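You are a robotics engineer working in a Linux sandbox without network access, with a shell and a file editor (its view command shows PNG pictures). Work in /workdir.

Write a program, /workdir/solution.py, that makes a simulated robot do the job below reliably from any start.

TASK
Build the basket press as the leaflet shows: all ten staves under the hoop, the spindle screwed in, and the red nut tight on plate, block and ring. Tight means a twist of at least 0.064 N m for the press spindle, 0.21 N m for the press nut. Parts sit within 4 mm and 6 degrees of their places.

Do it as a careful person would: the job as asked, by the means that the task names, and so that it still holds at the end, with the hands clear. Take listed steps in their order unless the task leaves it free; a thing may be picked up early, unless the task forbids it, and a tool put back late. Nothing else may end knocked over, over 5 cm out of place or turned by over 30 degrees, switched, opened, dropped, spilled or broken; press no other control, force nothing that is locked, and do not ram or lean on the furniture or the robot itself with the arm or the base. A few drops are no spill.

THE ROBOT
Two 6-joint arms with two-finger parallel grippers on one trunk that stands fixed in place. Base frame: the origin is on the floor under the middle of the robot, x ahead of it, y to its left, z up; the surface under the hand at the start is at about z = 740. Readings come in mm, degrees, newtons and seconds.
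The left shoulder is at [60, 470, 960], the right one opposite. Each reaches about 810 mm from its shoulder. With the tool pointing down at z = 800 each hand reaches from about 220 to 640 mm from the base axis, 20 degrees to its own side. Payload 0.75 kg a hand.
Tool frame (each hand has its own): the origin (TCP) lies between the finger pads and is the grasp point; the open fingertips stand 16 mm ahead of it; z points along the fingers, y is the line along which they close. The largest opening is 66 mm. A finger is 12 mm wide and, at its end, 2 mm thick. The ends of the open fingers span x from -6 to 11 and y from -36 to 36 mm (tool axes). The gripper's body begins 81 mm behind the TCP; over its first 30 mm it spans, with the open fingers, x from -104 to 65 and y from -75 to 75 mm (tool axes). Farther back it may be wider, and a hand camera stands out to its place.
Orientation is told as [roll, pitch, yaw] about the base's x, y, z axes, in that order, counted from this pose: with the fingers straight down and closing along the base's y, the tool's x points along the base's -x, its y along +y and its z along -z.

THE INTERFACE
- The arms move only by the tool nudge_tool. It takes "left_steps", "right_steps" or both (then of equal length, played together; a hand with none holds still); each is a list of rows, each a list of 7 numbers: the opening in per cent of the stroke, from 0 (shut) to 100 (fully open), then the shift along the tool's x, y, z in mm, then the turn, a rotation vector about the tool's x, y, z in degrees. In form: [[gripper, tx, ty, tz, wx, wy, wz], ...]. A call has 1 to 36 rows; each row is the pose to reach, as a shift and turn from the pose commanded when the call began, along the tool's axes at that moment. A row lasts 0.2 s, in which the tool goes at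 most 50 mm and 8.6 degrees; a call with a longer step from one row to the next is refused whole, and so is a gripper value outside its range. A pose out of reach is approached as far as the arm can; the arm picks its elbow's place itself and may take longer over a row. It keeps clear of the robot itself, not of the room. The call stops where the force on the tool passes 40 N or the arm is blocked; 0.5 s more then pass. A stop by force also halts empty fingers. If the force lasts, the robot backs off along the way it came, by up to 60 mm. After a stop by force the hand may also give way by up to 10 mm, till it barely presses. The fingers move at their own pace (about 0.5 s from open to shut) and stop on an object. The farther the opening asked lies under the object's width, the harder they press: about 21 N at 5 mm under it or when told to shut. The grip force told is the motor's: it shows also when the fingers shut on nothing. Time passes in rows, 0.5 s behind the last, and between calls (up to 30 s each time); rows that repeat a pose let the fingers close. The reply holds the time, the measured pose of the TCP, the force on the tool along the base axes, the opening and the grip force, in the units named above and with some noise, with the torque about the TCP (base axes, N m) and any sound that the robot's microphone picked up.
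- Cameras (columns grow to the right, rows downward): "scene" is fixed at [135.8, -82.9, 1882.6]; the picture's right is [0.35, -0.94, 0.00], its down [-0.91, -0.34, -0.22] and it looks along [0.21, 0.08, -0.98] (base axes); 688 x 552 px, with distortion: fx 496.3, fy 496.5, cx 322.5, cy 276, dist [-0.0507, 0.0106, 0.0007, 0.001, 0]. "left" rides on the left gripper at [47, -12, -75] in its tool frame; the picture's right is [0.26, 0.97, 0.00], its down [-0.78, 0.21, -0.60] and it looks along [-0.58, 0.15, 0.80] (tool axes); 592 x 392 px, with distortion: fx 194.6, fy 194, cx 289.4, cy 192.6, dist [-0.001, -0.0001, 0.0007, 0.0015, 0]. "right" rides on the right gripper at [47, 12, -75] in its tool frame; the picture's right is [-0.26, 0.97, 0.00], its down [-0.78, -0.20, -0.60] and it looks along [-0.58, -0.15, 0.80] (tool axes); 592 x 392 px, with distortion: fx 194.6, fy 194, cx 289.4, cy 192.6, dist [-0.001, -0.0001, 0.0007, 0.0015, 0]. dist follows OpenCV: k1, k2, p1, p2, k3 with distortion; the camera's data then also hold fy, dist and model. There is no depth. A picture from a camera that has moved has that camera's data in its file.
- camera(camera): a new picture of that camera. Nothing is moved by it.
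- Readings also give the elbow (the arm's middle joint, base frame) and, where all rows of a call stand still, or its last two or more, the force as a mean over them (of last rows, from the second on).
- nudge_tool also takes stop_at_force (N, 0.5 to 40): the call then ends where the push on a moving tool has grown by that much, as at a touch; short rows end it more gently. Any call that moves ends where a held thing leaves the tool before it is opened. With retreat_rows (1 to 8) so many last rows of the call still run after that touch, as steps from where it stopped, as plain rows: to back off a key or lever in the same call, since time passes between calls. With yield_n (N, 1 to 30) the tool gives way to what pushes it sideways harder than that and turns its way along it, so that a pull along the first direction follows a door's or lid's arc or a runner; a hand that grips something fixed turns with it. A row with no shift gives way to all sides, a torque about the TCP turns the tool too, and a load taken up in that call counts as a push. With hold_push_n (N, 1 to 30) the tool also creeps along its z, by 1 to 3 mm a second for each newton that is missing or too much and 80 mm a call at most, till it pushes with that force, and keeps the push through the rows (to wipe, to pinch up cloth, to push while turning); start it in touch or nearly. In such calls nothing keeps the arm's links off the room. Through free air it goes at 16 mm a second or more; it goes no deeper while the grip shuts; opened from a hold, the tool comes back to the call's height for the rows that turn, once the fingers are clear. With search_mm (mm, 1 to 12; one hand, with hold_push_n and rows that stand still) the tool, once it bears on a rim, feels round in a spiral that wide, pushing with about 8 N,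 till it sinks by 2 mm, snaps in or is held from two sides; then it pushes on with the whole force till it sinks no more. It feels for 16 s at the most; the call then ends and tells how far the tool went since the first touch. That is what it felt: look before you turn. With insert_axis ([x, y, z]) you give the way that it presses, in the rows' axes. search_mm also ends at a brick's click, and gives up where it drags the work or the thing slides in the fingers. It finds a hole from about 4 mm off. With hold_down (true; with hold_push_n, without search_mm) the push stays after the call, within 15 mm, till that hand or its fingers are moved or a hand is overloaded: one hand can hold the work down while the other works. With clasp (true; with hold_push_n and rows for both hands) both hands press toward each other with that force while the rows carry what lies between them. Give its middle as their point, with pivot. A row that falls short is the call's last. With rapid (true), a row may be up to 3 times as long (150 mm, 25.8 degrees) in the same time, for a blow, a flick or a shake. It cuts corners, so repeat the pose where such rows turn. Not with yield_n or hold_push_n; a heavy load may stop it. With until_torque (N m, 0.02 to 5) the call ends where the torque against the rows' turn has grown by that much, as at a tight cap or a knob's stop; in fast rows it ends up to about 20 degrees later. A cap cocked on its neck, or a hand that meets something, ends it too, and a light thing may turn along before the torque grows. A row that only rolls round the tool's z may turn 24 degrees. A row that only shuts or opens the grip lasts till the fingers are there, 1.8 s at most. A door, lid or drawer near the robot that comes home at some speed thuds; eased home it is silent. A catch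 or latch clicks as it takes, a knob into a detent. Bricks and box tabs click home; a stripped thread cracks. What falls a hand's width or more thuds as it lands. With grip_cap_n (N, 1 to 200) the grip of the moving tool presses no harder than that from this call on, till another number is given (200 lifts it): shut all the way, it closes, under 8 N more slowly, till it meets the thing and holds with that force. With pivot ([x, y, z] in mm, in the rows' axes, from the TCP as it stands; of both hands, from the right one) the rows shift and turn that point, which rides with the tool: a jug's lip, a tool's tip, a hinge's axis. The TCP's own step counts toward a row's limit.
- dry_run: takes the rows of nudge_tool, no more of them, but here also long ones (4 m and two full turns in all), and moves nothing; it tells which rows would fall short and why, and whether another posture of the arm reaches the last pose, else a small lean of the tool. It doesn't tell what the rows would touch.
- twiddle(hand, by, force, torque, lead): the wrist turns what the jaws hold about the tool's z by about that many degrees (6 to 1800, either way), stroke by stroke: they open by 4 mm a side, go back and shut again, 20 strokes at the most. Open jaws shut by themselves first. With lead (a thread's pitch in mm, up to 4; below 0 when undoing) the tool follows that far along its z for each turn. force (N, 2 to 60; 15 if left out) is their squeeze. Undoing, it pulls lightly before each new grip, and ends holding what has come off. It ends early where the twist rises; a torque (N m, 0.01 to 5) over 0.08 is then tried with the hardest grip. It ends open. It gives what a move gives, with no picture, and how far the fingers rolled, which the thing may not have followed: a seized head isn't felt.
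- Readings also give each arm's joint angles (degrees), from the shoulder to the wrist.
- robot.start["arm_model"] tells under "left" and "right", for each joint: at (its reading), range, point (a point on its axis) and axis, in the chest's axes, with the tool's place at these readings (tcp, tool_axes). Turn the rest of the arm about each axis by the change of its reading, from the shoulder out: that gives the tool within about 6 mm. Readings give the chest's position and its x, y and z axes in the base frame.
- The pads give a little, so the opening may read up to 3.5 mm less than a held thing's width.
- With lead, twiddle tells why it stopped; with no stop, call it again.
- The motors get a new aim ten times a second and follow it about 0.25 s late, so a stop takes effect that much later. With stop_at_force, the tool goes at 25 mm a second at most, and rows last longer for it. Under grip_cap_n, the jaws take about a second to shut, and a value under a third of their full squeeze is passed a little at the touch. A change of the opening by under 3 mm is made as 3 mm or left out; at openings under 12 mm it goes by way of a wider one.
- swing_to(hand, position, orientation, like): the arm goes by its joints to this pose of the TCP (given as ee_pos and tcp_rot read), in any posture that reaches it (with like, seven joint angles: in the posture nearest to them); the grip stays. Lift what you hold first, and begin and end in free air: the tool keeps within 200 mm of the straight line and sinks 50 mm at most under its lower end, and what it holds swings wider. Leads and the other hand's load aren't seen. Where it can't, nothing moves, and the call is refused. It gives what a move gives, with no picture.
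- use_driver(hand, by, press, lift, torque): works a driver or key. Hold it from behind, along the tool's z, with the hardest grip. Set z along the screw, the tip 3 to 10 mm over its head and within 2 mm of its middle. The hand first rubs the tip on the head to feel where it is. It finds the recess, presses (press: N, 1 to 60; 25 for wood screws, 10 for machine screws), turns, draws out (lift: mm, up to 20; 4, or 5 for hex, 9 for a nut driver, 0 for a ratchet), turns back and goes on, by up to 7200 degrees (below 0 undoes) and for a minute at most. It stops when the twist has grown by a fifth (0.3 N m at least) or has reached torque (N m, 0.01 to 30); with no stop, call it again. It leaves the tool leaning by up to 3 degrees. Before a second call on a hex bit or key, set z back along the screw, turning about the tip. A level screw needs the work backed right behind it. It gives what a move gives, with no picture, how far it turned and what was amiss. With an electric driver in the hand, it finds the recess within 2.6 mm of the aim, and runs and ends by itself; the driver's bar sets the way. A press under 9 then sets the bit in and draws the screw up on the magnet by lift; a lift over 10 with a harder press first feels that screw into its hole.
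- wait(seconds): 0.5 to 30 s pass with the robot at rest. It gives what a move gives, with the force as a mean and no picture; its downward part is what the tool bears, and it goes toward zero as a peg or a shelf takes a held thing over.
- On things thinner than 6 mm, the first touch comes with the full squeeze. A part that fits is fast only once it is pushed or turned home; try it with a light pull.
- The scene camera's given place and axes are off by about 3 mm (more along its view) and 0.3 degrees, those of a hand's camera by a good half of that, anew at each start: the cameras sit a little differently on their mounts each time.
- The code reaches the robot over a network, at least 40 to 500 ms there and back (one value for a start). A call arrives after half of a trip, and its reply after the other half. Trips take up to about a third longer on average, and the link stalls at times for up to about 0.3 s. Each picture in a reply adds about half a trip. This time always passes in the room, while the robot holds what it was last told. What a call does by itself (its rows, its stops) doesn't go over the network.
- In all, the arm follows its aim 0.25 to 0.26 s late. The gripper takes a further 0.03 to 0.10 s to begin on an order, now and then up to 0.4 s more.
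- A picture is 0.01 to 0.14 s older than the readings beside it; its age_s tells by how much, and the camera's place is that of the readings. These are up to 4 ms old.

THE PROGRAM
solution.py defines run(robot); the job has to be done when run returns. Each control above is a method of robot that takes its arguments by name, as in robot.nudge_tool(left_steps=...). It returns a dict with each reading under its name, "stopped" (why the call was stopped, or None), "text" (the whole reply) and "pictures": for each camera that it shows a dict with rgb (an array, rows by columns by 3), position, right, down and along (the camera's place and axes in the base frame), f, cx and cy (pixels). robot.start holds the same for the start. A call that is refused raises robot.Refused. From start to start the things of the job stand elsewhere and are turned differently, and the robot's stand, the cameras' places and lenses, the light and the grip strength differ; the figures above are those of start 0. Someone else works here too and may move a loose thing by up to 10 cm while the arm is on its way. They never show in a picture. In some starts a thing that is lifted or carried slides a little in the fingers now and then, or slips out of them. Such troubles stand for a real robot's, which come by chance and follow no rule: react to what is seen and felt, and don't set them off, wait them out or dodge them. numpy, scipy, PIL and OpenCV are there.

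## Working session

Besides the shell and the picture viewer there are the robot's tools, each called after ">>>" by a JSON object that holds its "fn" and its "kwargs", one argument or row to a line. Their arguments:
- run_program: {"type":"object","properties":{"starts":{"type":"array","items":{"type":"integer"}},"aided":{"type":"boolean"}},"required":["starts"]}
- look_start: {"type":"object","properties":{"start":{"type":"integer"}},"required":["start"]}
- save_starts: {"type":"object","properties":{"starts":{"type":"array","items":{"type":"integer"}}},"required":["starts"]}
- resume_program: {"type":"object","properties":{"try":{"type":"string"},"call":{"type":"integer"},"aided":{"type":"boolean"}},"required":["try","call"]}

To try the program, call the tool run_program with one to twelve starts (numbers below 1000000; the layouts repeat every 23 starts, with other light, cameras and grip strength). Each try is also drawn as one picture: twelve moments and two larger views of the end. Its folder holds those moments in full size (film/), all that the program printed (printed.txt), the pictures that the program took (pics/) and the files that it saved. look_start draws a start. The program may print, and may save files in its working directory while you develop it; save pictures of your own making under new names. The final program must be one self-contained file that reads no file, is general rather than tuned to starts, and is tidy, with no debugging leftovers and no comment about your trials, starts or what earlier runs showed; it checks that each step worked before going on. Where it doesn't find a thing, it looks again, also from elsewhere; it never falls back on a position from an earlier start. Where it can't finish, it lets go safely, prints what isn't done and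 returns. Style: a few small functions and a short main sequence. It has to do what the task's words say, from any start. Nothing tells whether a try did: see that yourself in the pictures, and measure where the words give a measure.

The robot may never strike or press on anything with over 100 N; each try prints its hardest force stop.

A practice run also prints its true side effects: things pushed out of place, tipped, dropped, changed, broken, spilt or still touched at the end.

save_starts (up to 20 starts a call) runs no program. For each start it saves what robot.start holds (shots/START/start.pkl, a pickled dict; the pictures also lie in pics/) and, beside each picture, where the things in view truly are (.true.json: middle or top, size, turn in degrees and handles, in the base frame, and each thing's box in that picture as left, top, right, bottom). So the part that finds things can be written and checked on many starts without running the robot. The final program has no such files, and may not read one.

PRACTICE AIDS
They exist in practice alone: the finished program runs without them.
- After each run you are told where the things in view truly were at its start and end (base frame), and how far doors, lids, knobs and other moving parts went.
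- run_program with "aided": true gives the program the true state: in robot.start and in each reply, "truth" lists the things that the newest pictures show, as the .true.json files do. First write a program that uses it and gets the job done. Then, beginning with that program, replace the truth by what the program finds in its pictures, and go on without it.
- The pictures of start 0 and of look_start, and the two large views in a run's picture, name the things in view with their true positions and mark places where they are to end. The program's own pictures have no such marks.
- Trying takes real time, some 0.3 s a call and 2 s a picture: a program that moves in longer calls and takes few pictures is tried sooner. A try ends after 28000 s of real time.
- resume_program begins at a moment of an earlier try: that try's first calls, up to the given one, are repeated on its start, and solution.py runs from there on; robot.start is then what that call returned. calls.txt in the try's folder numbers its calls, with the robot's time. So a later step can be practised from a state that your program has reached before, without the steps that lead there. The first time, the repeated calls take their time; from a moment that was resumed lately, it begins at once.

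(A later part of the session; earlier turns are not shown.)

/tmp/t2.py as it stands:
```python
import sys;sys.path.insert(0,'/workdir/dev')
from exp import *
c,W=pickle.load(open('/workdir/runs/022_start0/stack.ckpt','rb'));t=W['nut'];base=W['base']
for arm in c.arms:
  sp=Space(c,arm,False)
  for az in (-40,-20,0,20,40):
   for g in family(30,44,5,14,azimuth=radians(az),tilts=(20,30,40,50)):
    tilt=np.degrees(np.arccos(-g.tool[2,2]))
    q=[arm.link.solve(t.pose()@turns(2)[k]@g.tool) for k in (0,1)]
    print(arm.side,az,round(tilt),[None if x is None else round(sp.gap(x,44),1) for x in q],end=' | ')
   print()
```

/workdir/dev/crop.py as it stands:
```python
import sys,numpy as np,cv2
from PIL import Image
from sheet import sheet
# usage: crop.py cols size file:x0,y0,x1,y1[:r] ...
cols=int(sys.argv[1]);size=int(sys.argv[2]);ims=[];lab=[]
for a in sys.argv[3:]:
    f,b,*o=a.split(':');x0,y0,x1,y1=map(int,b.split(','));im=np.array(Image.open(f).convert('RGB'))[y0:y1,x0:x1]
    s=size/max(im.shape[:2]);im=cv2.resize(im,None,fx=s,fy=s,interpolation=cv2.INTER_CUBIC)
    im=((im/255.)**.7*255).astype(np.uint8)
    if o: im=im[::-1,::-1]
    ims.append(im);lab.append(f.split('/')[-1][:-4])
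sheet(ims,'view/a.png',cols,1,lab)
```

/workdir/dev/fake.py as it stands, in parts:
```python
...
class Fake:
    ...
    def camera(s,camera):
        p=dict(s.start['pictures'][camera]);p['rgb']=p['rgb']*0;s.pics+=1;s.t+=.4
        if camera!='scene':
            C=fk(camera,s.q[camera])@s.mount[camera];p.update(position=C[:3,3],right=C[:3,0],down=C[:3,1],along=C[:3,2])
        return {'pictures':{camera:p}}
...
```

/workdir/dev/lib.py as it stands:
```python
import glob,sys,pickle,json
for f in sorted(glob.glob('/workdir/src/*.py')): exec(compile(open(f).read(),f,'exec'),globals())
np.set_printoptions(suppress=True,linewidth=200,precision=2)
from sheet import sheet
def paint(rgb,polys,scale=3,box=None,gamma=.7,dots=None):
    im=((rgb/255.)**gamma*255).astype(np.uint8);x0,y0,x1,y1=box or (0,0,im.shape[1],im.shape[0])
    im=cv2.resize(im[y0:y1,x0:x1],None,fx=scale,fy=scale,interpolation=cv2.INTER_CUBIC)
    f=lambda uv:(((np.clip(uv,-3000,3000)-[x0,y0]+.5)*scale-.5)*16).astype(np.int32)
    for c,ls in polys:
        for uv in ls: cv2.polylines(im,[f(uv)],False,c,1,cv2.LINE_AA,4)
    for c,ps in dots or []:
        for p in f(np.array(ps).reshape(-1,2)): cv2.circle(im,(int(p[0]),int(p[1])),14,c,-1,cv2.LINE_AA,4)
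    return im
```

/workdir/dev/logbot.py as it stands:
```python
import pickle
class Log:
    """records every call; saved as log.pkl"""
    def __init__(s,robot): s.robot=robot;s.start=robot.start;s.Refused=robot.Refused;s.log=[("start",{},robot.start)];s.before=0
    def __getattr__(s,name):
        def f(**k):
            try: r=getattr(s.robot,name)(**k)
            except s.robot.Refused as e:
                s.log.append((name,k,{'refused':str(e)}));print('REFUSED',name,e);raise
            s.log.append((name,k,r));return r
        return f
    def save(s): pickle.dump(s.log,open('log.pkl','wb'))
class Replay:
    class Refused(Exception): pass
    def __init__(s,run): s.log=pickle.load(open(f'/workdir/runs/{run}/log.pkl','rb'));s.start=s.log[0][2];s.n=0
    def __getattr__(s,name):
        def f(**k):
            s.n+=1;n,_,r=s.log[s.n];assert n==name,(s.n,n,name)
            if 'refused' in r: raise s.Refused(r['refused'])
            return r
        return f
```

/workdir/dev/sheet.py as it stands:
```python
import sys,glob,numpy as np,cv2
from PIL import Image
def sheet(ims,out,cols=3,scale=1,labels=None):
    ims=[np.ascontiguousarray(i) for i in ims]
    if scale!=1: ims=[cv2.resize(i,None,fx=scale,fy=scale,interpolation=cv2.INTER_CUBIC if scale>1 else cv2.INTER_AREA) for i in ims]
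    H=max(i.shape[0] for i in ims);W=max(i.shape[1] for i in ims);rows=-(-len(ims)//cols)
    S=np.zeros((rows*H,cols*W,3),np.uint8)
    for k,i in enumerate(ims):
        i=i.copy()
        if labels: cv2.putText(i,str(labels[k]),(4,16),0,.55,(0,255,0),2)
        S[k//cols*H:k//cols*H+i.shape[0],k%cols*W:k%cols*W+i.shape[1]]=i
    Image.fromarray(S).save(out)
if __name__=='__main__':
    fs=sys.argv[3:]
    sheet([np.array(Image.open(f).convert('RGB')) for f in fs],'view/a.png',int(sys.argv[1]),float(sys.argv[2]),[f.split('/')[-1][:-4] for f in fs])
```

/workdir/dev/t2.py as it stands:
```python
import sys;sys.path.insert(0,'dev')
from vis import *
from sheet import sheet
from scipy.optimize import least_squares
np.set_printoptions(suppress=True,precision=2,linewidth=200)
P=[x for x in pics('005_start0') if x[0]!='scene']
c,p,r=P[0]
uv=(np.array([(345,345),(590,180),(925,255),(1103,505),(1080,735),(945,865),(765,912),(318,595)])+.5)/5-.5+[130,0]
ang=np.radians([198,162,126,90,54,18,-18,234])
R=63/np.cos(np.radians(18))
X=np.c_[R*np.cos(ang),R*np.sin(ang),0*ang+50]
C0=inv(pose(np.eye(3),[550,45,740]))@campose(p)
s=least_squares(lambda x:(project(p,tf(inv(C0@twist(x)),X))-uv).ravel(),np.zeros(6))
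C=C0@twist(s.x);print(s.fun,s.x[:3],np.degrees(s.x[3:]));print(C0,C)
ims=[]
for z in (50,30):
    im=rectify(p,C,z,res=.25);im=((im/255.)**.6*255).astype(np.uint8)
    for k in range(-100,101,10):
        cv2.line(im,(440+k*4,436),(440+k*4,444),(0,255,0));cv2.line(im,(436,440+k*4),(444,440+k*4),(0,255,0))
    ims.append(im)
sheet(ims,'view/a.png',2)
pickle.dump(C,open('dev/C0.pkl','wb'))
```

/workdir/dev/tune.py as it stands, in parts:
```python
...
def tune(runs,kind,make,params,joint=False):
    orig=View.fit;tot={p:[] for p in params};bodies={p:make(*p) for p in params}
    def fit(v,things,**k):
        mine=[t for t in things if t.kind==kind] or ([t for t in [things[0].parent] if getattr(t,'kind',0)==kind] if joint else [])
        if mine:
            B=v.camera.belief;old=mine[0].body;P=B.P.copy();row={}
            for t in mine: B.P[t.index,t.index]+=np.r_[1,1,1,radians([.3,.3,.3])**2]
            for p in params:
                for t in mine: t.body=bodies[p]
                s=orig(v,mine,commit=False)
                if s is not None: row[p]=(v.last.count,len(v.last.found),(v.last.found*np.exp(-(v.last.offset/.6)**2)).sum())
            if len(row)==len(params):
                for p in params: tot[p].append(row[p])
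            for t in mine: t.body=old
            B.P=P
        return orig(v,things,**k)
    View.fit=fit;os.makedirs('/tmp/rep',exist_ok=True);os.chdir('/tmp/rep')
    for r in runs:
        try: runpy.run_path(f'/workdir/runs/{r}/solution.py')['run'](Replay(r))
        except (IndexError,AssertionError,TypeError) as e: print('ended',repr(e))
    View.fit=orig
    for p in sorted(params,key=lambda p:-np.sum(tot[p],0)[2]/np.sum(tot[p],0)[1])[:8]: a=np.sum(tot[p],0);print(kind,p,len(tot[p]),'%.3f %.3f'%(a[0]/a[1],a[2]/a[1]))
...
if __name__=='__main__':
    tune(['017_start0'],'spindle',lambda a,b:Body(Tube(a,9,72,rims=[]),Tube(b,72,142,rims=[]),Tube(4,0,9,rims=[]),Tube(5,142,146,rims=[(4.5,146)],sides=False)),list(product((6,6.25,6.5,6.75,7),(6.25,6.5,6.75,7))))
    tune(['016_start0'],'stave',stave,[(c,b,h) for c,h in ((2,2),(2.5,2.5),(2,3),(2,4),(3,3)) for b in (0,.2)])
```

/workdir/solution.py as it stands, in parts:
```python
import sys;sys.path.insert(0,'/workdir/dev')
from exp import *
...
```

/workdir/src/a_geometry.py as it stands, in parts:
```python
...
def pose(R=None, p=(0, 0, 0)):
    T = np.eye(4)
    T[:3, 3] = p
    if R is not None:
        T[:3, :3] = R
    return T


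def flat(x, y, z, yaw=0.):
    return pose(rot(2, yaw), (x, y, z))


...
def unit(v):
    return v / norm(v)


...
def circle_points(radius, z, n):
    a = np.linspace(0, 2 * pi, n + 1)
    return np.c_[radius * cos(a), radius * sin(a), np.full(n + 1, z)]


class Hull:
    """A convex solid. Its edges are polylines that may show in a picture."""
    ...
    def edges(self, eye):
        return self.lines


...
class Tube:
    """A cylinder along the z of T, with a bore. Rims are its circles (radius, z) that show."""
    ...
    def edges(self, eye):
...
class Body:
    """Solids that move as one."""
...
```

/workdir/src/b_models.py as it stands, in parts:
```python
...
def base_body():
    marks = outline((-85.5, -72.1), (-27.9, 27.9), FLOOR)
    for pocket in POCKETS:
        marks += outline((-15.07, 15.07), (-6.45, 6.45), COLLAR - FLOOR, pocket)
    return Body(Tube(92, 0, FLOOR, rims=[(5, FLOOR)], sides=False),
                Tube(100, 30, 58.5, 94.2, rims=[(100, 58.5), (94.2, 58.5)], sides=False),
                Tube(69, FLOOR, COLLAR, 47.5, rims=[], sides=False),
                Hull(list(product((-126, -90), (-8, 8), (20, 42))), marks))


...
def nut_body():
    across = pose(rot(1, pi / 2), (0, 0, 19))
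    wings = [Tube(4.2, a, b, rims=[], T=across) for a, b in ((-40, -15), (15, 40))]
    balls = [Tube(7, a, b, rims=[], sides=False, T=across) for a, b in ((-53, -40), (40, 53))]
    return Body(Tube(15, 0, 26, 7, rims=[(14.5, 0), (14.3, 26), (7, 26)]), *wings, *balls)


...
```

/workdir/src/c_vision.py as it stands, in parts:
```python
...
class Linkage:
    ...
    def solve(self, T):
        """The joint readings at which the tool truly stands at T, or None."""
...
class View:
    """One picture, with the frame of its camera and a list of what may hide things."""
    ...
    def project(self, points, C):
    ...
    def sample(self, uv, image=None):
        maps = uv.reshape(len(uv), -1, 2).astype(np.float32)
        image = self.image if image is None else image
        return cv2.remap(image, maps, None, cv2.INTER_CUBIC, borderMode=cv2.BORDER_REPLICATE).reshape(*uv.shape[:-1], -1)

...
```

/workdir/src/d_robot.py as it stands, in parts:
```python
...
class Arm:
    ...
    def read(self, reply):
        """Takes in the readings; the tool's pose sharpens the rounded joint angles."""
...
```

```bash
cd /workdir && cat dev/tab.py | head -30; python3 dev/tab.py | cut -c1-220; python3 dev/crop.py 2 700 start0/pics/000_scene.png:270,170,400,300 runs/023_start0/pics/$(ls runs/023_start0/pics | grep png | tail -1):170,0,420,250
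```

```text
import json,numpy as np
for s in range(24):
    T={};st={}
    for c in ['scene','left','right']:
        for t in json.load(open(f'shots/{s}/pics/000_{c}.true.json'))['things']:
            if t['name']=='oak stave': st[tuple(t['centre'])]=t
            else: T[t['name']]=t
    P=np.array(list(st))
    print(s,'rack',len(P),P.mean(0)[:2].round(),list(st.values())[0]['yaw'],' '.join(f"{k.split()[-1]}({v['centre'][0]:.0f},{v['centre'][1]:.0f})" for k,v in sorted(T.items())), 'nutyaw',T.get('press nut',{}).get('yaw'))
    extra=set(k for v in list(T.values())+list(st.values()) for k in v)-{'name','centre','size','yaw','tilt','foot_top_z','box'}
    if extra: print(extra)
0 rack 10 [443. 256.] -91.0 hoop(598,-126) nut(407,50) plate(739,-366) spindle(482,-315) block(306,-347) ring(333,-151) nutyaw 139.0
1 rack 10 [538. 333.] -60.0 hoop(346,71) nut(361,287) plate(565,-136) spindle(474,-316) block(615,-381) ring(394,-144) nutyaw 163.0
2 rack 10 [546. 284.] -89.0 hoop(454,-169) nut(361,90) plate(629,-130) spindle(580,-358) block(697,-254) ring(368,-310) nutyaw 173.0
3 rack 10 [556. 261.] -98.0 hoop(366,-120) nut(410,58) plate(562,-127) spindle(558,-245) block(711,-264) ring(491,-375) nutyaw 139.0
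4 rack 10 [453. 358.] -88.0 hoop(481,-135) nut(347,102) plate(627,-36) spindle(567,-308) block(459,-299) ring(373,-147) nutyaw -96.0
5 rack 10 [553. 251.] -82.0 hoop(370,-87) nut(714,250) plate(667,-125) spindle(567,-266) block(433,-253) ring(415,-359) nutyaw -60.0
6 rack 10 [584. 326.] -112.0 hoop(363,8) nut(412,213) plate(583,-101) spindle(579,-318) block(434,-311) ring(526,-234) nutyaw -21.0
7 rack 10 [536. 320.] -88.0 hoop(348,-131) nut(347,124) plate(587,-79) spindle(640,-307) block(498,-213) ring(314,-265) nutyaw -109.0
8 rack 10 [545. 186.] -83.0 hoop(394,-242) nut(376,-96) plate(569,-210) spindle(558,-356) block(738,-337) ring(430,-423) nutyaw 8.0
9 rack 10 [584. 323.] -100.0 hoop(317,-43) nut(318,161) plate(577,-118) spindle(682,-234) block(632,-424) ring(525,-259) nutyaw -3.0
10 rack 10 [538. 364.] -104.0 hoop(433,-112) nut(308,137) plate(603,-6) spindle(525,-250) block(630,-131) ring(620,-286) nutyaw -170.0
11 rack 10 [566. 194.] -92.0 hoop(320,-204) nut(406,108) plate(625,-204) spindle(642,-415) block(468,-286) ring(520,-404) nutyaw -10.0
12 rack 10 [526. 245.] -89.0 hoop(320,-114) nut(368,256) plate(552,-146) spindle(447,-354) block(688,-343) ring(541,-275) nutyaw 110.0
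13 rack 10 [572. 302.] -97.0 hoop(396,-144) nut(402,143) plate(587,-142) spindle(514,-343) block(730,-329) ring(409,-326) nutyaw -129.0
14 rack 10 [591. 299.] -80.0 hoop(514,-168) nut(342,221) plate(374,71) spindle(540,-315) block(712,-236) ring(399,-296) nutyaw 178.0
15 rack 10 [582. 164.] -116.0 hoop(395,-466) nut(338,134) plate(372,-26) spindle(589,-408) block(617,-263) ring(539,-328) nutyaw -27.0
16 rack 10 [580. 215.] -84.0 hoop(349,-101) nut(311,94) plate(594,-206) spindle(590,-391) block(392,-308) ring(691,-361) nutyaw -74.0
17 rack 10 [570. 302.] -71.0 hoop(332,24) nut(276,287) plate(533,-107) spindle(593,-274) block(697,-230) ring(385,-218) nutyaw 157.0
18 rack 10 [532. 285.] -109.0 hoop(471,-174) nut(369,7) plate(628,-88) spindle(549,-338) block(651,-329) ring(386,-343) nutyaw 180.0
19 rack 10 [500. 321.] -96.0 hoop(369,-122) nut(377,52) plate(617,-148) spindle(449,-339) block(583,-320) ring(302,-289) nutyaw 19.0
20 rack 10 [544. 336.] -112.0 hoop(396,-4) nut(362,165) plate(536,-55) spindle(464,-188) block(474,-302) ring(388,-274) nutyaw -104.0
21 rack 10 [442.  54.] -124.0 hoop(318,-372) nut(329,-166) plate(555,-364) spindle(592,-533) block(764,-398) ring(468,-471) nutyaw -36.0
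22 rack 10 [564. 312.] -86.0 hoop(466,-164) nut(401,31) plate(645,-46) spindle(644,-189) block(320,-302) ring(533,-416) nutyaw -59.0
23 rack 10 [443. 256.] -91.0 hoop(598,-126) nut(407,50) plate(739,-366) spindle(482,-315) block(306,-347) ring(333,-151) nutyaw 139.0
```

View /workdir/view/a.png

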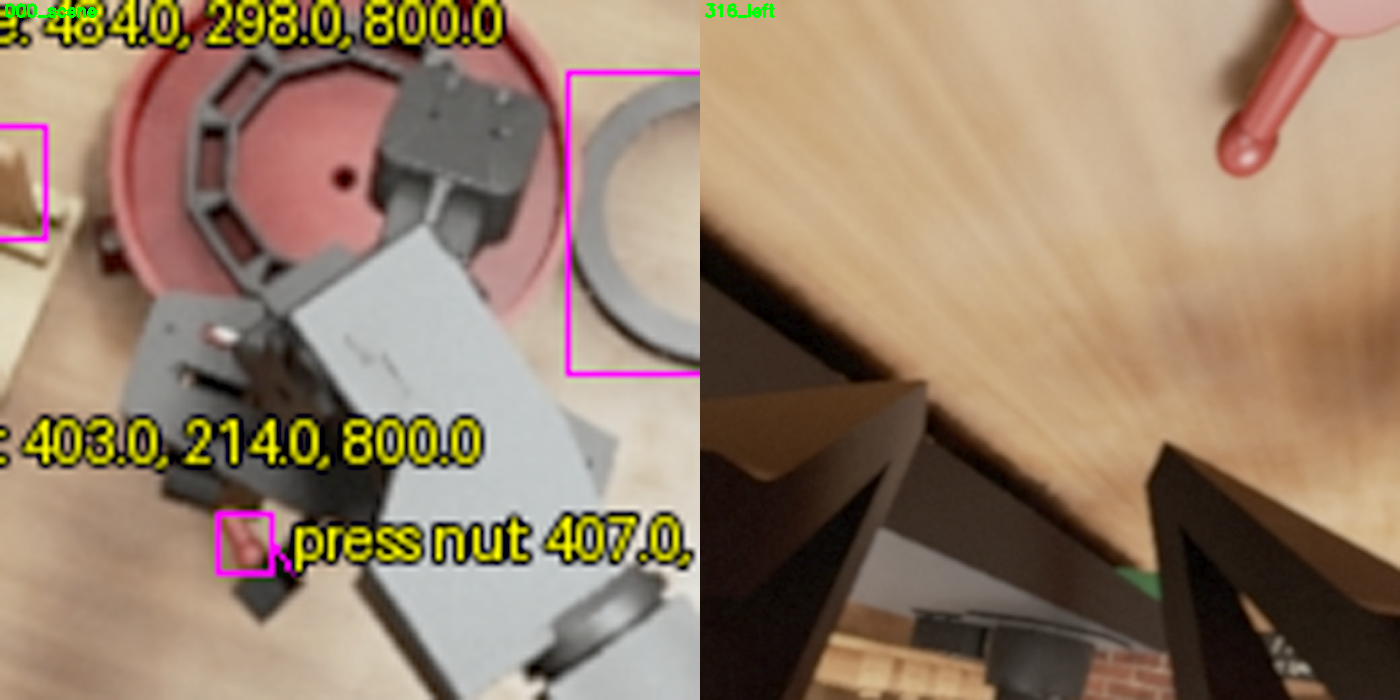

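```bash
cd /workdir && cat > /tmp/t3.py <<'EOF'
import sys;sys.path.insert(0,'/workdir/dev')
from exp import *
import exp,os,runpy
from logbot import Replay
os.makedirs('/tmp/rep',exist_ok=True);os.chdir('/tmp/rep')
tiles=[]
orig=View.fit
def f(v,things,**k):
    s=orig(v,things,**k)
    if things[0].kind=='base' and len(tiles)<5:
        C=v.camera.pose();T=things[0].pose();P=lambda p:v.project(tf(T,p),C)
        h=things[0].body.solids[3];box=[np.array(l) for l in lib_box]
        c0=P(np.array([[-90,0,20.]]))[0];x0,y0=int(np.clip(c0[0]-75,0,440)),int(np.clip(c0[1]-75,0,240))
        tiles.append(paint(v.picture['rgb'],[((0,255,0),[P(l) for l in box])],5,(x0,y0,x0+150,y0+150)))
    return s
lib_box=box((-126,-90),(-8,8),(20,42),0).lines+[circle_points(92,0,72)]
View.fit=f
try: runpy.run_path('/workdir/runs/017_start0/solution.py')['run'](Replay('017_start0'))
except Exception as e: print(repr(e))
cv2.imwrite('/workdir/view/a.png',np.vstack([np.hstack(tiles[1:3]),np.hstack(tiles[3:5])])[...,::-1])
EOF
python3 /tmp/t3.py
```

```text
AssertionError((23, 'camera', 'nudge_tool'))
```

View /workdir/view/a.png

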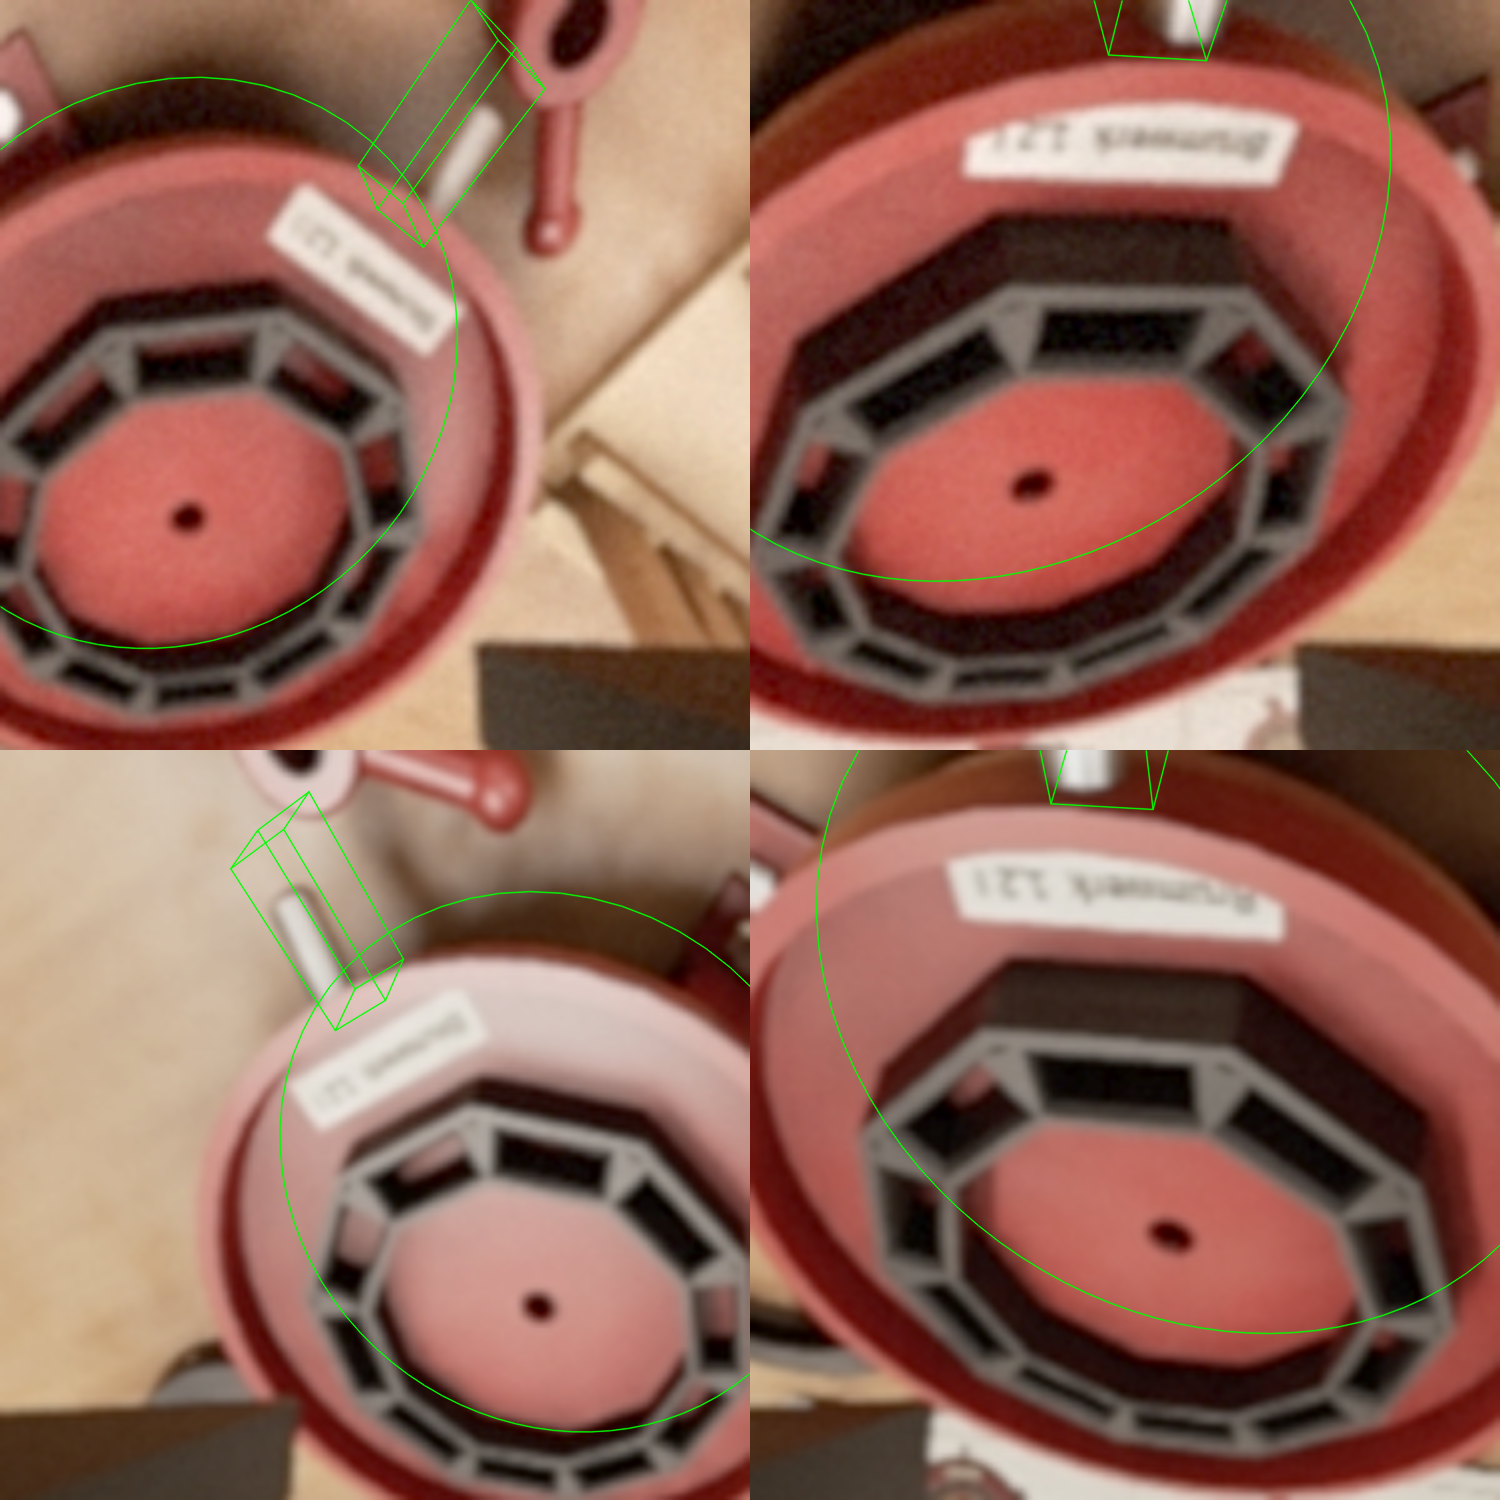

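```bash
cd /workdir && cat > /tmp/t3.py <<'EOF'
import sys;sys.path.insert(0,'/workdir/dev')
from exp import *
import exp,os,runpy
from logbot import Replay
os.makedirs('/tmp/rep',exist_ok=True);os.chdir('/tmp/rep')
V=[]
orig=View.fit
def f(v,things,**k):
    s=orig(v,things,**k)
    if things[0].kind=='base' and len(V)<5:
        C=v.camera.pose();T=things[0].pose();c0=v.project(tf(T,np.array([[-90,0,20.]])),C)[0]
        V.append((v,inv(T)@C,int(np.clip(c0[0]-75,0,440)),int(np.clip(c0[1]-75,0,240))))
    return s
View.fit=f
try: runpy.run_path('/workdir/runs/017_start0/solution.py')['run'](Replay('017_start0'))
except Exception as e: pass
def ray(i,u,w):
    v,C,x0,y0=V[i];p=v.picture;return C[:3,3],unit(C[:3,:3]@[(x0+u/5-.5-p['cx'])/p['f'],(y0+w/5-.5-p['cy'])/p['fy'],1])
def tri(*rs):
    A=sum(np.eye(3)-np.outer(d,d) for o,d in rs);b=sum((np.eye(3)-np.outer(d,d))@o for o,d in rs);return np.linalg.solve(A,b)
print('tip',tri(ray(1,487,112),ray(3,290,145)),'root',tri(ray(2,443,42),ray(4,337,38)))
def rectified(i,z):
    v,C,_,_=V[i];g=np.stack(np.meshgrid(np.arange(-150,150,.5),np.arange(-150,150,.5),indexing='ij'),-1)[::-1,::-1]
    im=v.sample(v.project(np.dstack([g,np.full(g.shape[:2],z)]),C));im=((im.clip(0,255)/255)**.6*255).astype(np.uint8)
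    for r in (100,120): cv2.circle(im,(300,300),2*r,(0,255,0),1)
    return im
cv2.imwrite('/workdir/view/a.png',np.hstack([rectified(i,5) for i in (1,3,4)])[...,::-1])
EOF
python3 /tmp/t3.py
```

```text
tip [-116.01    0.78   41.35] root [-97.15   1.17  50.42]
```

View /workdir/view/a.png

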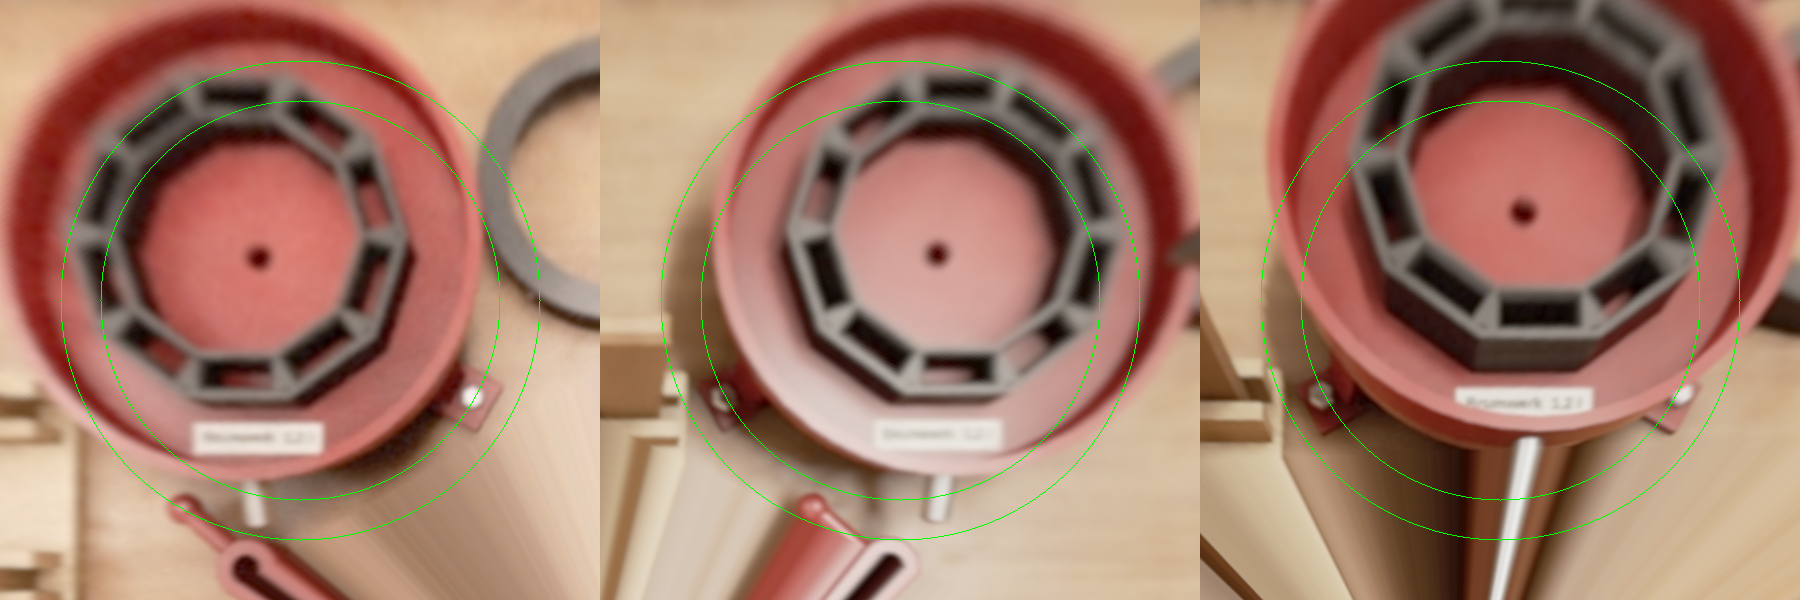

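```bash
cd /workdir && python3 - <<'EOF'
s=open('src/b_models.py').read()
s=s.replace("Hull(list(product((-126, -90), (-8, 8), (20, 42))), marks))","Hull(list(product((-118, -90), (-5, 5), (33, 51))), marks),\n                *[box((85, 110), (-13, 13), (0, 10), T=flat(0, 0, 0, radians(a))) for a in (0, 120, 240)])")
open('src/b_models.py','w').write(s)
EOF
sed -i "s/^for arm in c.arms:/for x in c.things: x.body=BODIES[x.kind]\nfor arm in c.arms:/" /tmp/t2.py; python3 /tmp/t2.py | sed 's/np.float64//g'
```

```text
left -40 20 [(4.4), (-4.1)] | left -40 30 [(2.4), None] | left -40 40 [(-0.1), None] | left -40 50 [(-3.5), None] | 
left -20 20 [(-0.4), (-8.0)] | left -20 30 [(2.8), (-8.6)] | left -20 40 [(4.6), None] | left -20 50 [(4.6), None] | 
left 0 20 [(-4.5), (-9.0)] | left 0 30 [(-3.0), (-9.6)] | left 0 40 [None, (-17.7)] | left 0 50 [None, (-18.5)] | 
left 20 20 [(-6.6), (-9.0)] | left 20 30 [None, (-9.0)] | left 20 40 [None, (-9.6)] | left 20 50 [None, (-15.4)] | 
left 40 20 [None, (-3.3)] | left 40 30 [None, (-4.4)] | left 40 40 [None, (-11.5)] | left 40 50 [None, (-30.9)] | 
right -40 20 [(4.4), None] | right -40 30 [(2.4), None] | right -40 40 [(-0.1), None] | right -40 50 [(-3.5), None] | 
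right -20 20 [(-0.4), None] | right -20 30 [(2.8), None] | right -20 40 [(4.6), None] | right -20 50 [(4.6), None] | 
right 0 20 [(-4.5), None] | right 0 30 [(-3.0), None] | right 0 40 [(-2.4), None] | right 0 50 [None, None] | 
right 20 20 [(-6.6), None] | right 20 30 [(-5.9), None] | right 20 40 [(-4.9), None] | right 20 50 [(-4.9), None] | 
right 40 20 [(-7.6), None] | right 40 30 [(-7.4), None] | right 40 40 [(-6.9), None] | right 40 50 [(-8.6), None] | 
```

```bash
cd /workdir && sed -i "s/g=\[g for g in GRIPS\['nut'\].*/g=family(30,44,5,14,azimuth=radians(-20),tilts=(40,))[0]/; s/a=66/a=86/g" solution.py && python3 dev/fake.py && grep -v fit /tmp/fake/o.txt | cut -c1-150 | tail -3
```

```text
calls 23 pics 9 sim 40.799999999999976 cpu 2.521137237548828
  leave [-29.42 -12.93  38.31]
  final [  0.    -0.02 -10.9 ] 43.688867003968646 None
CHECKPOINT started 293
```

>>> {"fn": "resume_program", "kwargs": {
  "try": "022_start0",
  "call": 261,
  "aided": true
}}

```text
start 0: the program ran to its end; ended at 481 s after 38 calls; force stops 0; side effects: none; picture: runs/024_start0/film.png
truly, at the start (base frame, mm): oak stave middle [404.0, 340.0, 800.0], turned -91.0 degrees; oak stave middle [404.0, 298.0, 800.0], turned -91.0 degrees; oak stave middle [403.0, 256.0, 800.0], turned -91.0 degrees; oak stave middle [403.0, 214.0, 800.0], turned -91.0 degrees; oak stave middle [402.0, 172.0, 800.0], turned -91.0 degrees; oak stave middle [484.0, 340.0, 800.0], turned -91.0 degrees; oak stave middle [484.0, 298.0, 800.0], turned -91.0 degrees; oak stave middle [483.0, 256.0, 800.0], turned -91.0 degrees; oak stave middle [483.0, 214.0, 800.0], turned -91.0 degrees; oak stave middle [482.0, 172.0, 800.0], turned -91.0 degrees; basket hoop middle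 [598.0, -126.0, 749.0], turned -75.0 degrees; press plate middle [739.0, -366.0, 784.0], turned -80.0 degrees; pressure block middle [306.0, -347.0, 751.0], turned -99.0 degrees; thrust ring middle [333.0, -151.0, 745.0], turned -152.0 degrees; press spindle middle [482.0, -315.0, 819.0], turned -93.0 degrees; press nut middle [407.0, 50.0, 753.0], turned 139.0 degrees
truly, at the end (base frame, mm): oak stave middle [404.0, 340.0, 800.0], turned -91.0 degrees; oak stave middle [404.0, 298.0, 800.0], turned -91.0 degrees; oak stave middle [403.0, 256.0, 800.0], turned -91.0 degrees; oak stave middle [403.0, 214.0, 800.0], turned -91.0 degrees; oak stave middle [402.0, 172.0, 800.0], turned -91.0 degrees; oak stave middle [484.0, 340.0, 800.0], turned -91.0 degrees; oak stave middle [484.0, 298.0, 800.0], turned -91.0 degrees; oak stave middle [483.0, 256.0, 800.0], turned -91.0 degrees; oak stave middle [483.0, 214.0, 800.0], turned -91.0 degrees; oak stave middle [482.0, 172.0, 800.0], turned -91.0 degrees; basket hoop middle [598.0, -126.0, 749.0], turned -75.0 degrees; press plate middle [545.0, 34.0, 826.0], turned -6.0 degrees; pressure block middle [545.0, 35.0, 881.0], turned -177.0 degrees; thrust ring middle [545.0, 35.0, 897.0], turned 115.0 degrees; press spindle middle [545.0, 35.0, 845.0], turned -92.0 degrees; press nut middle [545.0, 35.0, 926.0], turned 133.0 degrees
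```

```bash
cd /workdir && cut -c1-200 runs/024_start0/o.txt; tail -3 runs/024_start0/printed.txt; python3 dev/sheet.py 5 0.55 runs/024_start0/f0*.png
```

```text
pick out [-36.54 -20.26  49.79] gap 4.6165068970775565
  fit pre 0.62 n=26 z=1.5 [0.62]
  fit near 0.74 n=45 z=2.1 [0.74]
  at [-0.72 -0.41 -0.3 ] [-0.83  0.02  0.3  -0.46  0.16 -0.08]
  width 28.4 [ 0.51  0.58 -0.3   0.26 -0.23  0.17]
  lift out [-19.95 -10.76  27.97]
  fit held 0.71 n=35 z=2.4 [0.71]
  inhand [-0.98  0.1   1.54  0.14 -1.21  0.24]
  truth [([386.0, 33.0, 780.0], 138.0, 1)] [387.53  34.39 765.55]
  fit far 0.71 n=154 z=1.5 
  fit own 0.74 n=162 z=1.8 
  err [-0.57  0.09 -4.75] [0.01 0.   1.  ] [([543.0, 33.0, 929.0], 175.0, 0)]
  fit own 0.74 n=164 z=0.7 
  err [ 0.39 -0.58  3.35] [0.01 0.01 1.  ] [([544.0, 32.0, 937.0], 175.0, 0)]
CHECKPOINT hover 287
  down 0 [-0.63  0.63  4.05] F [-4.7 -4.  -2.3] T [-0.06  0.    0.  ] w 28.3 [] [([543.0, 32.0, 937.0], 175.0, 0)]
  down -3 [0.77 1.76 3.34] F [-0.8 -0.1 -1.4] T [-0.08  0.   -0.01] w 28.3 [] [([544.0, 33.0, 936.0], 175.0, 1)]
  down -6 [ 0.32  1.69 -5.32] F [6.8 6.4 2.7] T [-0.06  0.01  0.02] w 28.3 [] [([544.0, 33.0, 928.0], 175.0, 0)]
  down -9 [ 0.3   1.86 -4.61] F [ 3.5  3.8 -0.8] T [ 0.01 -0.01  0.02] w 28.3 [] [([544.0, 34.0, 928.0], 174.0, 4)]
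  turned [ 1.93  1.89 -5.72] F [4.4 4.8 0.9] T [-0.16  0.14 -0.02] w 28.3 [] [([545.0, 35.0, 927.0], 160.0, 5)]
  turned [ 2.82  1.96 -6.5 ] F [-7.4 -8.6  1.3] T [0.04 0.03 0.04] w 28.3 [] [([545.0, 35.0, 926.0], 147.0, 0)]
  turned [ 2.44  1.57 -6.92] F [ -9.3 -10.6   2.6] T [0.1  0.06 0.07] w 28.3 [] [([545.0, 35.0, 926.0], 133.0, 0)]
  fit turned 0.72 n=155 z=2.0 
  err [ 3.37  1.6  -7.94]
  leave [-28.38 -12.96  39.07]
  fit after 0.64 n=120 z=1.2 
  fit obs 0.59 n=101 z=2.2 
  final [ 0.13 -0.04 -7.04] 46.57373909394804 [([545.0, 35.0, 926.0], 133.0, 0)]
CHECKPOINT started 299
```

View /workdir/view/a.png

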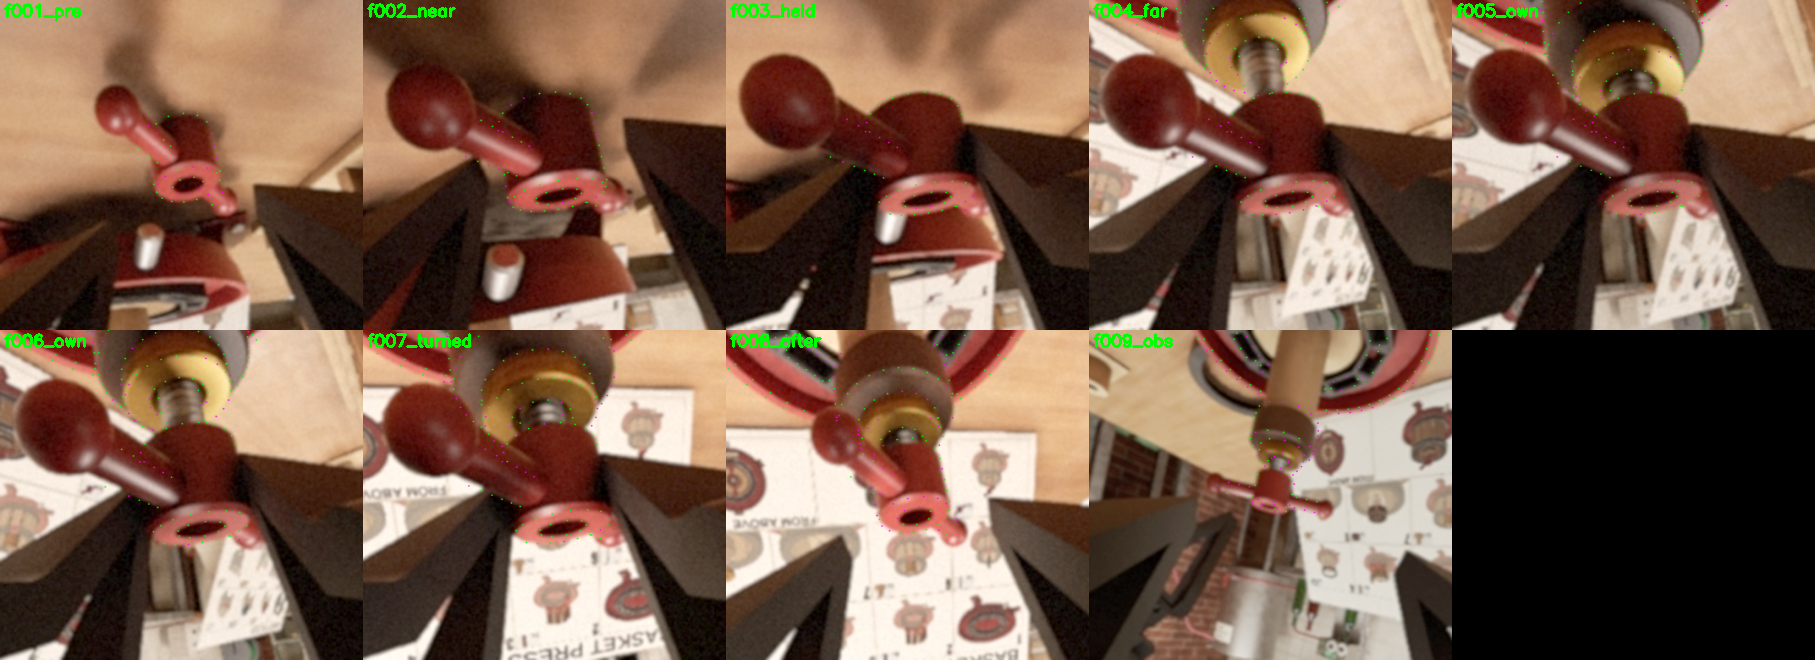

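```bash
cd /workdir && cat > /tmp/t1.py <<'EOF'
import sys;sys.path.insert(0,'/workdir/dev')
from tune import *
def mk(z,r,c,b):
    across = pose(rot(1, pi / 2), (0, 0, z))
    wings = [Tube(r, a, b, rims=[], T=across) for a, b in ((-40, -15), (15, 40))]
    balls = [Tube(7, a, b, rims=[], sides=False, T=across) for a, b in ((-53, -40), (40, 53))]
    return Body(Tube(15, 0, 26, 7, rims=[(14.7, .3), (15-c, 26), (b, 26)]), *wings, *balls)
tune(['024_start0'],'nut',mk,[(z,r,c,b) for z in (18,19,20,21) for r in (4.5,5,5.5) for c in (.5,1.2) for b in (7.2,)])
EOF
python3 /tmp/t1.py;  python3 dev/crop.py 2 800 runs/024_start0/pics/$(ls runs/024_start0/pics | grep png | tail -1):240,130,340,230 runs/024_start0/pics/$(ls runs/024_start0/pics | grep png | tail -2|head -1):230,90,380,240
```

```text
nut (18, 4.5, 0.5, 7.2) 9 0.678 0.481
nut (18, 4.5, 1.2, 7.2) 9 0.707 0.476
nut (18, 5, 1.2, 7.2) 9 0.721 0.475
nut (18, 5, 0.5, 7.2) 9 0.708 0.452
nut (19, 4.5, 1.2, 7.2) 9 0.680 0.449
nut (18, 5.5, 1.2, 7.2) 9 0.709 0.445
nut (21, 4.5, 0.5, 7.2) 9 0.651 0.445
nut (19, 4.5, 0.5, 7.2) 9 0.652 0.445
```

View /workdir/view/a.png

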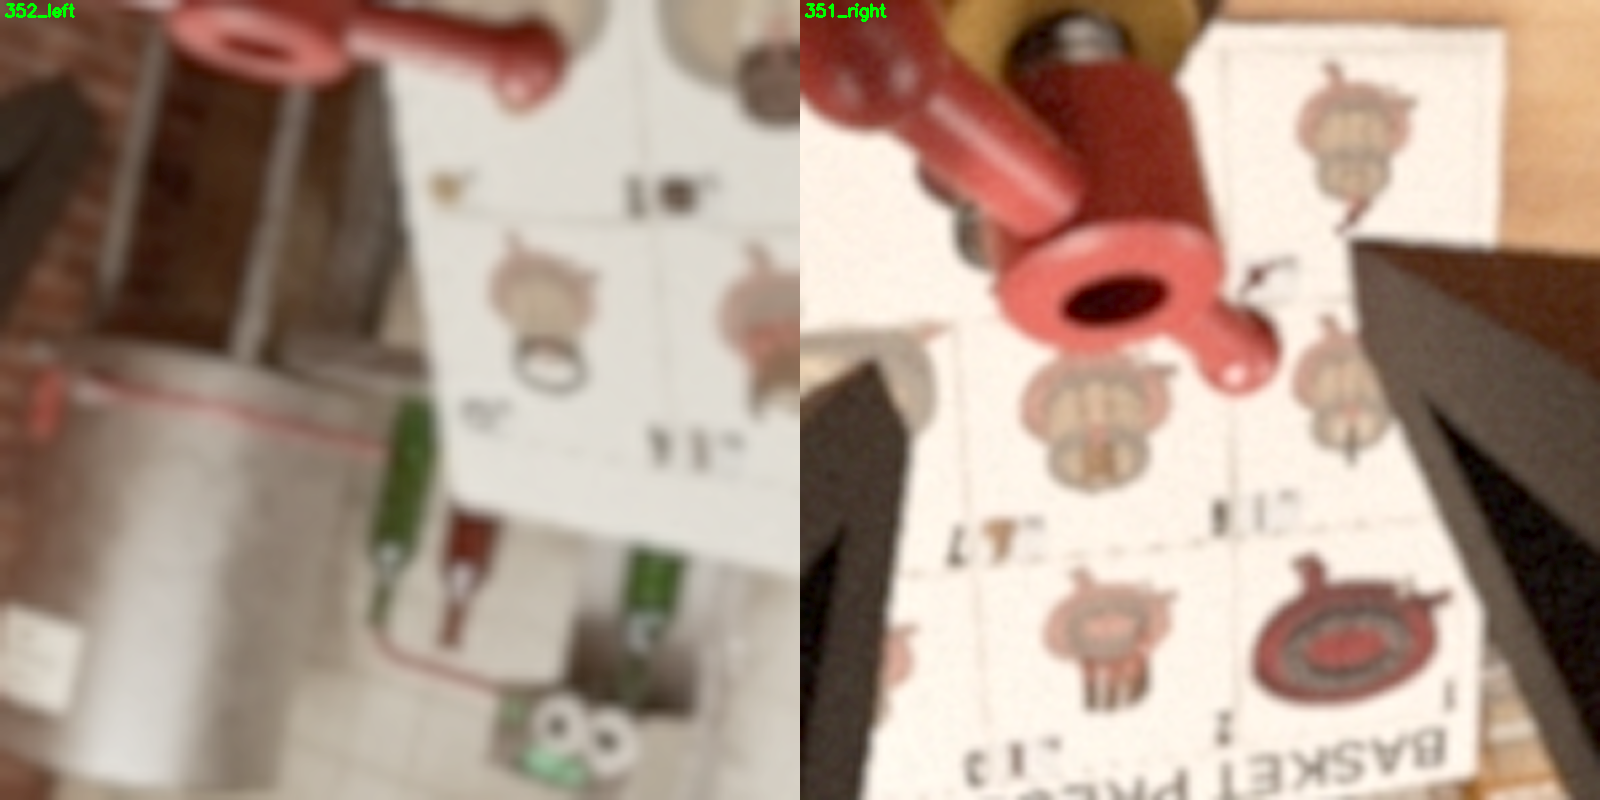

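```bash
cd /workdir && cat > /tmp/t3.py <<'EOF'
import sys;sys.path.insert(0,'/workdir/dev')
from exp import *
import exp,os,runpy
from logbot import Replay
os.makedirs('/tmp/rep',exist_ok=True);os.chdir('/tmp/rep')
tiles=[]
orig=View.fit
def f(v,things,**k):
    s=orig(v,things,**k)
    if things[0].kind=='nut':
        C=v.camera.pose();T=things[0].pose();P=lambda p:v.project(tf(T,p),C);eye=tf(inv(T),C[:3,3])
        ls=[np.array(l) for so in things[0].body.solids for l in so.edges(eye)]
        for x in (-46,46):
            d=unit(eye-[x,0,18]);a=unit(np.cross(d,UP));b=np.cross(d,a);ls.append(np.array([x,0,18])+circle_points(7,0,24)[:,:2]@[a,b])
        c0=P(np.array([[0,0,13.]]))[0];x0,y0=int(np.clip(c0[0]-90,0,440)),int(np.clip(c0[1]-70,0,240))
        tiles.append(paint(v.picture['rgb'],[((0,255,0),[P(l) for l in ls])],5,(x0,y0,x0+150,y0+120),.55))
    return s
View.fit=f
try: runpy.run_path('/workdir/runs/024_start0/solution.py')['run'](Replay('024_start0'))
except Exception as e: print(repr(e))
cv2.imwrite('/workdir/view/a.png',np.vstack([np.hstack([tiles[0],tiles[1]]),np.hstack([tiles[2],tiles[-1]])])[...,::-1])
EOF
sed -i 's/across = pose(rot(1, pi \/ 2), (0, 0, 19))/across = pose(rot(1, pi \/ 2), (0, 0, 18))/; s/Tube(4.2, a, b, rims=\[\], T=across)/Tube(4.8, a, b, rims=[], T=across)/' src/b_models.py; python3 /tmp/t3.py
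```

```text
(no output)
```

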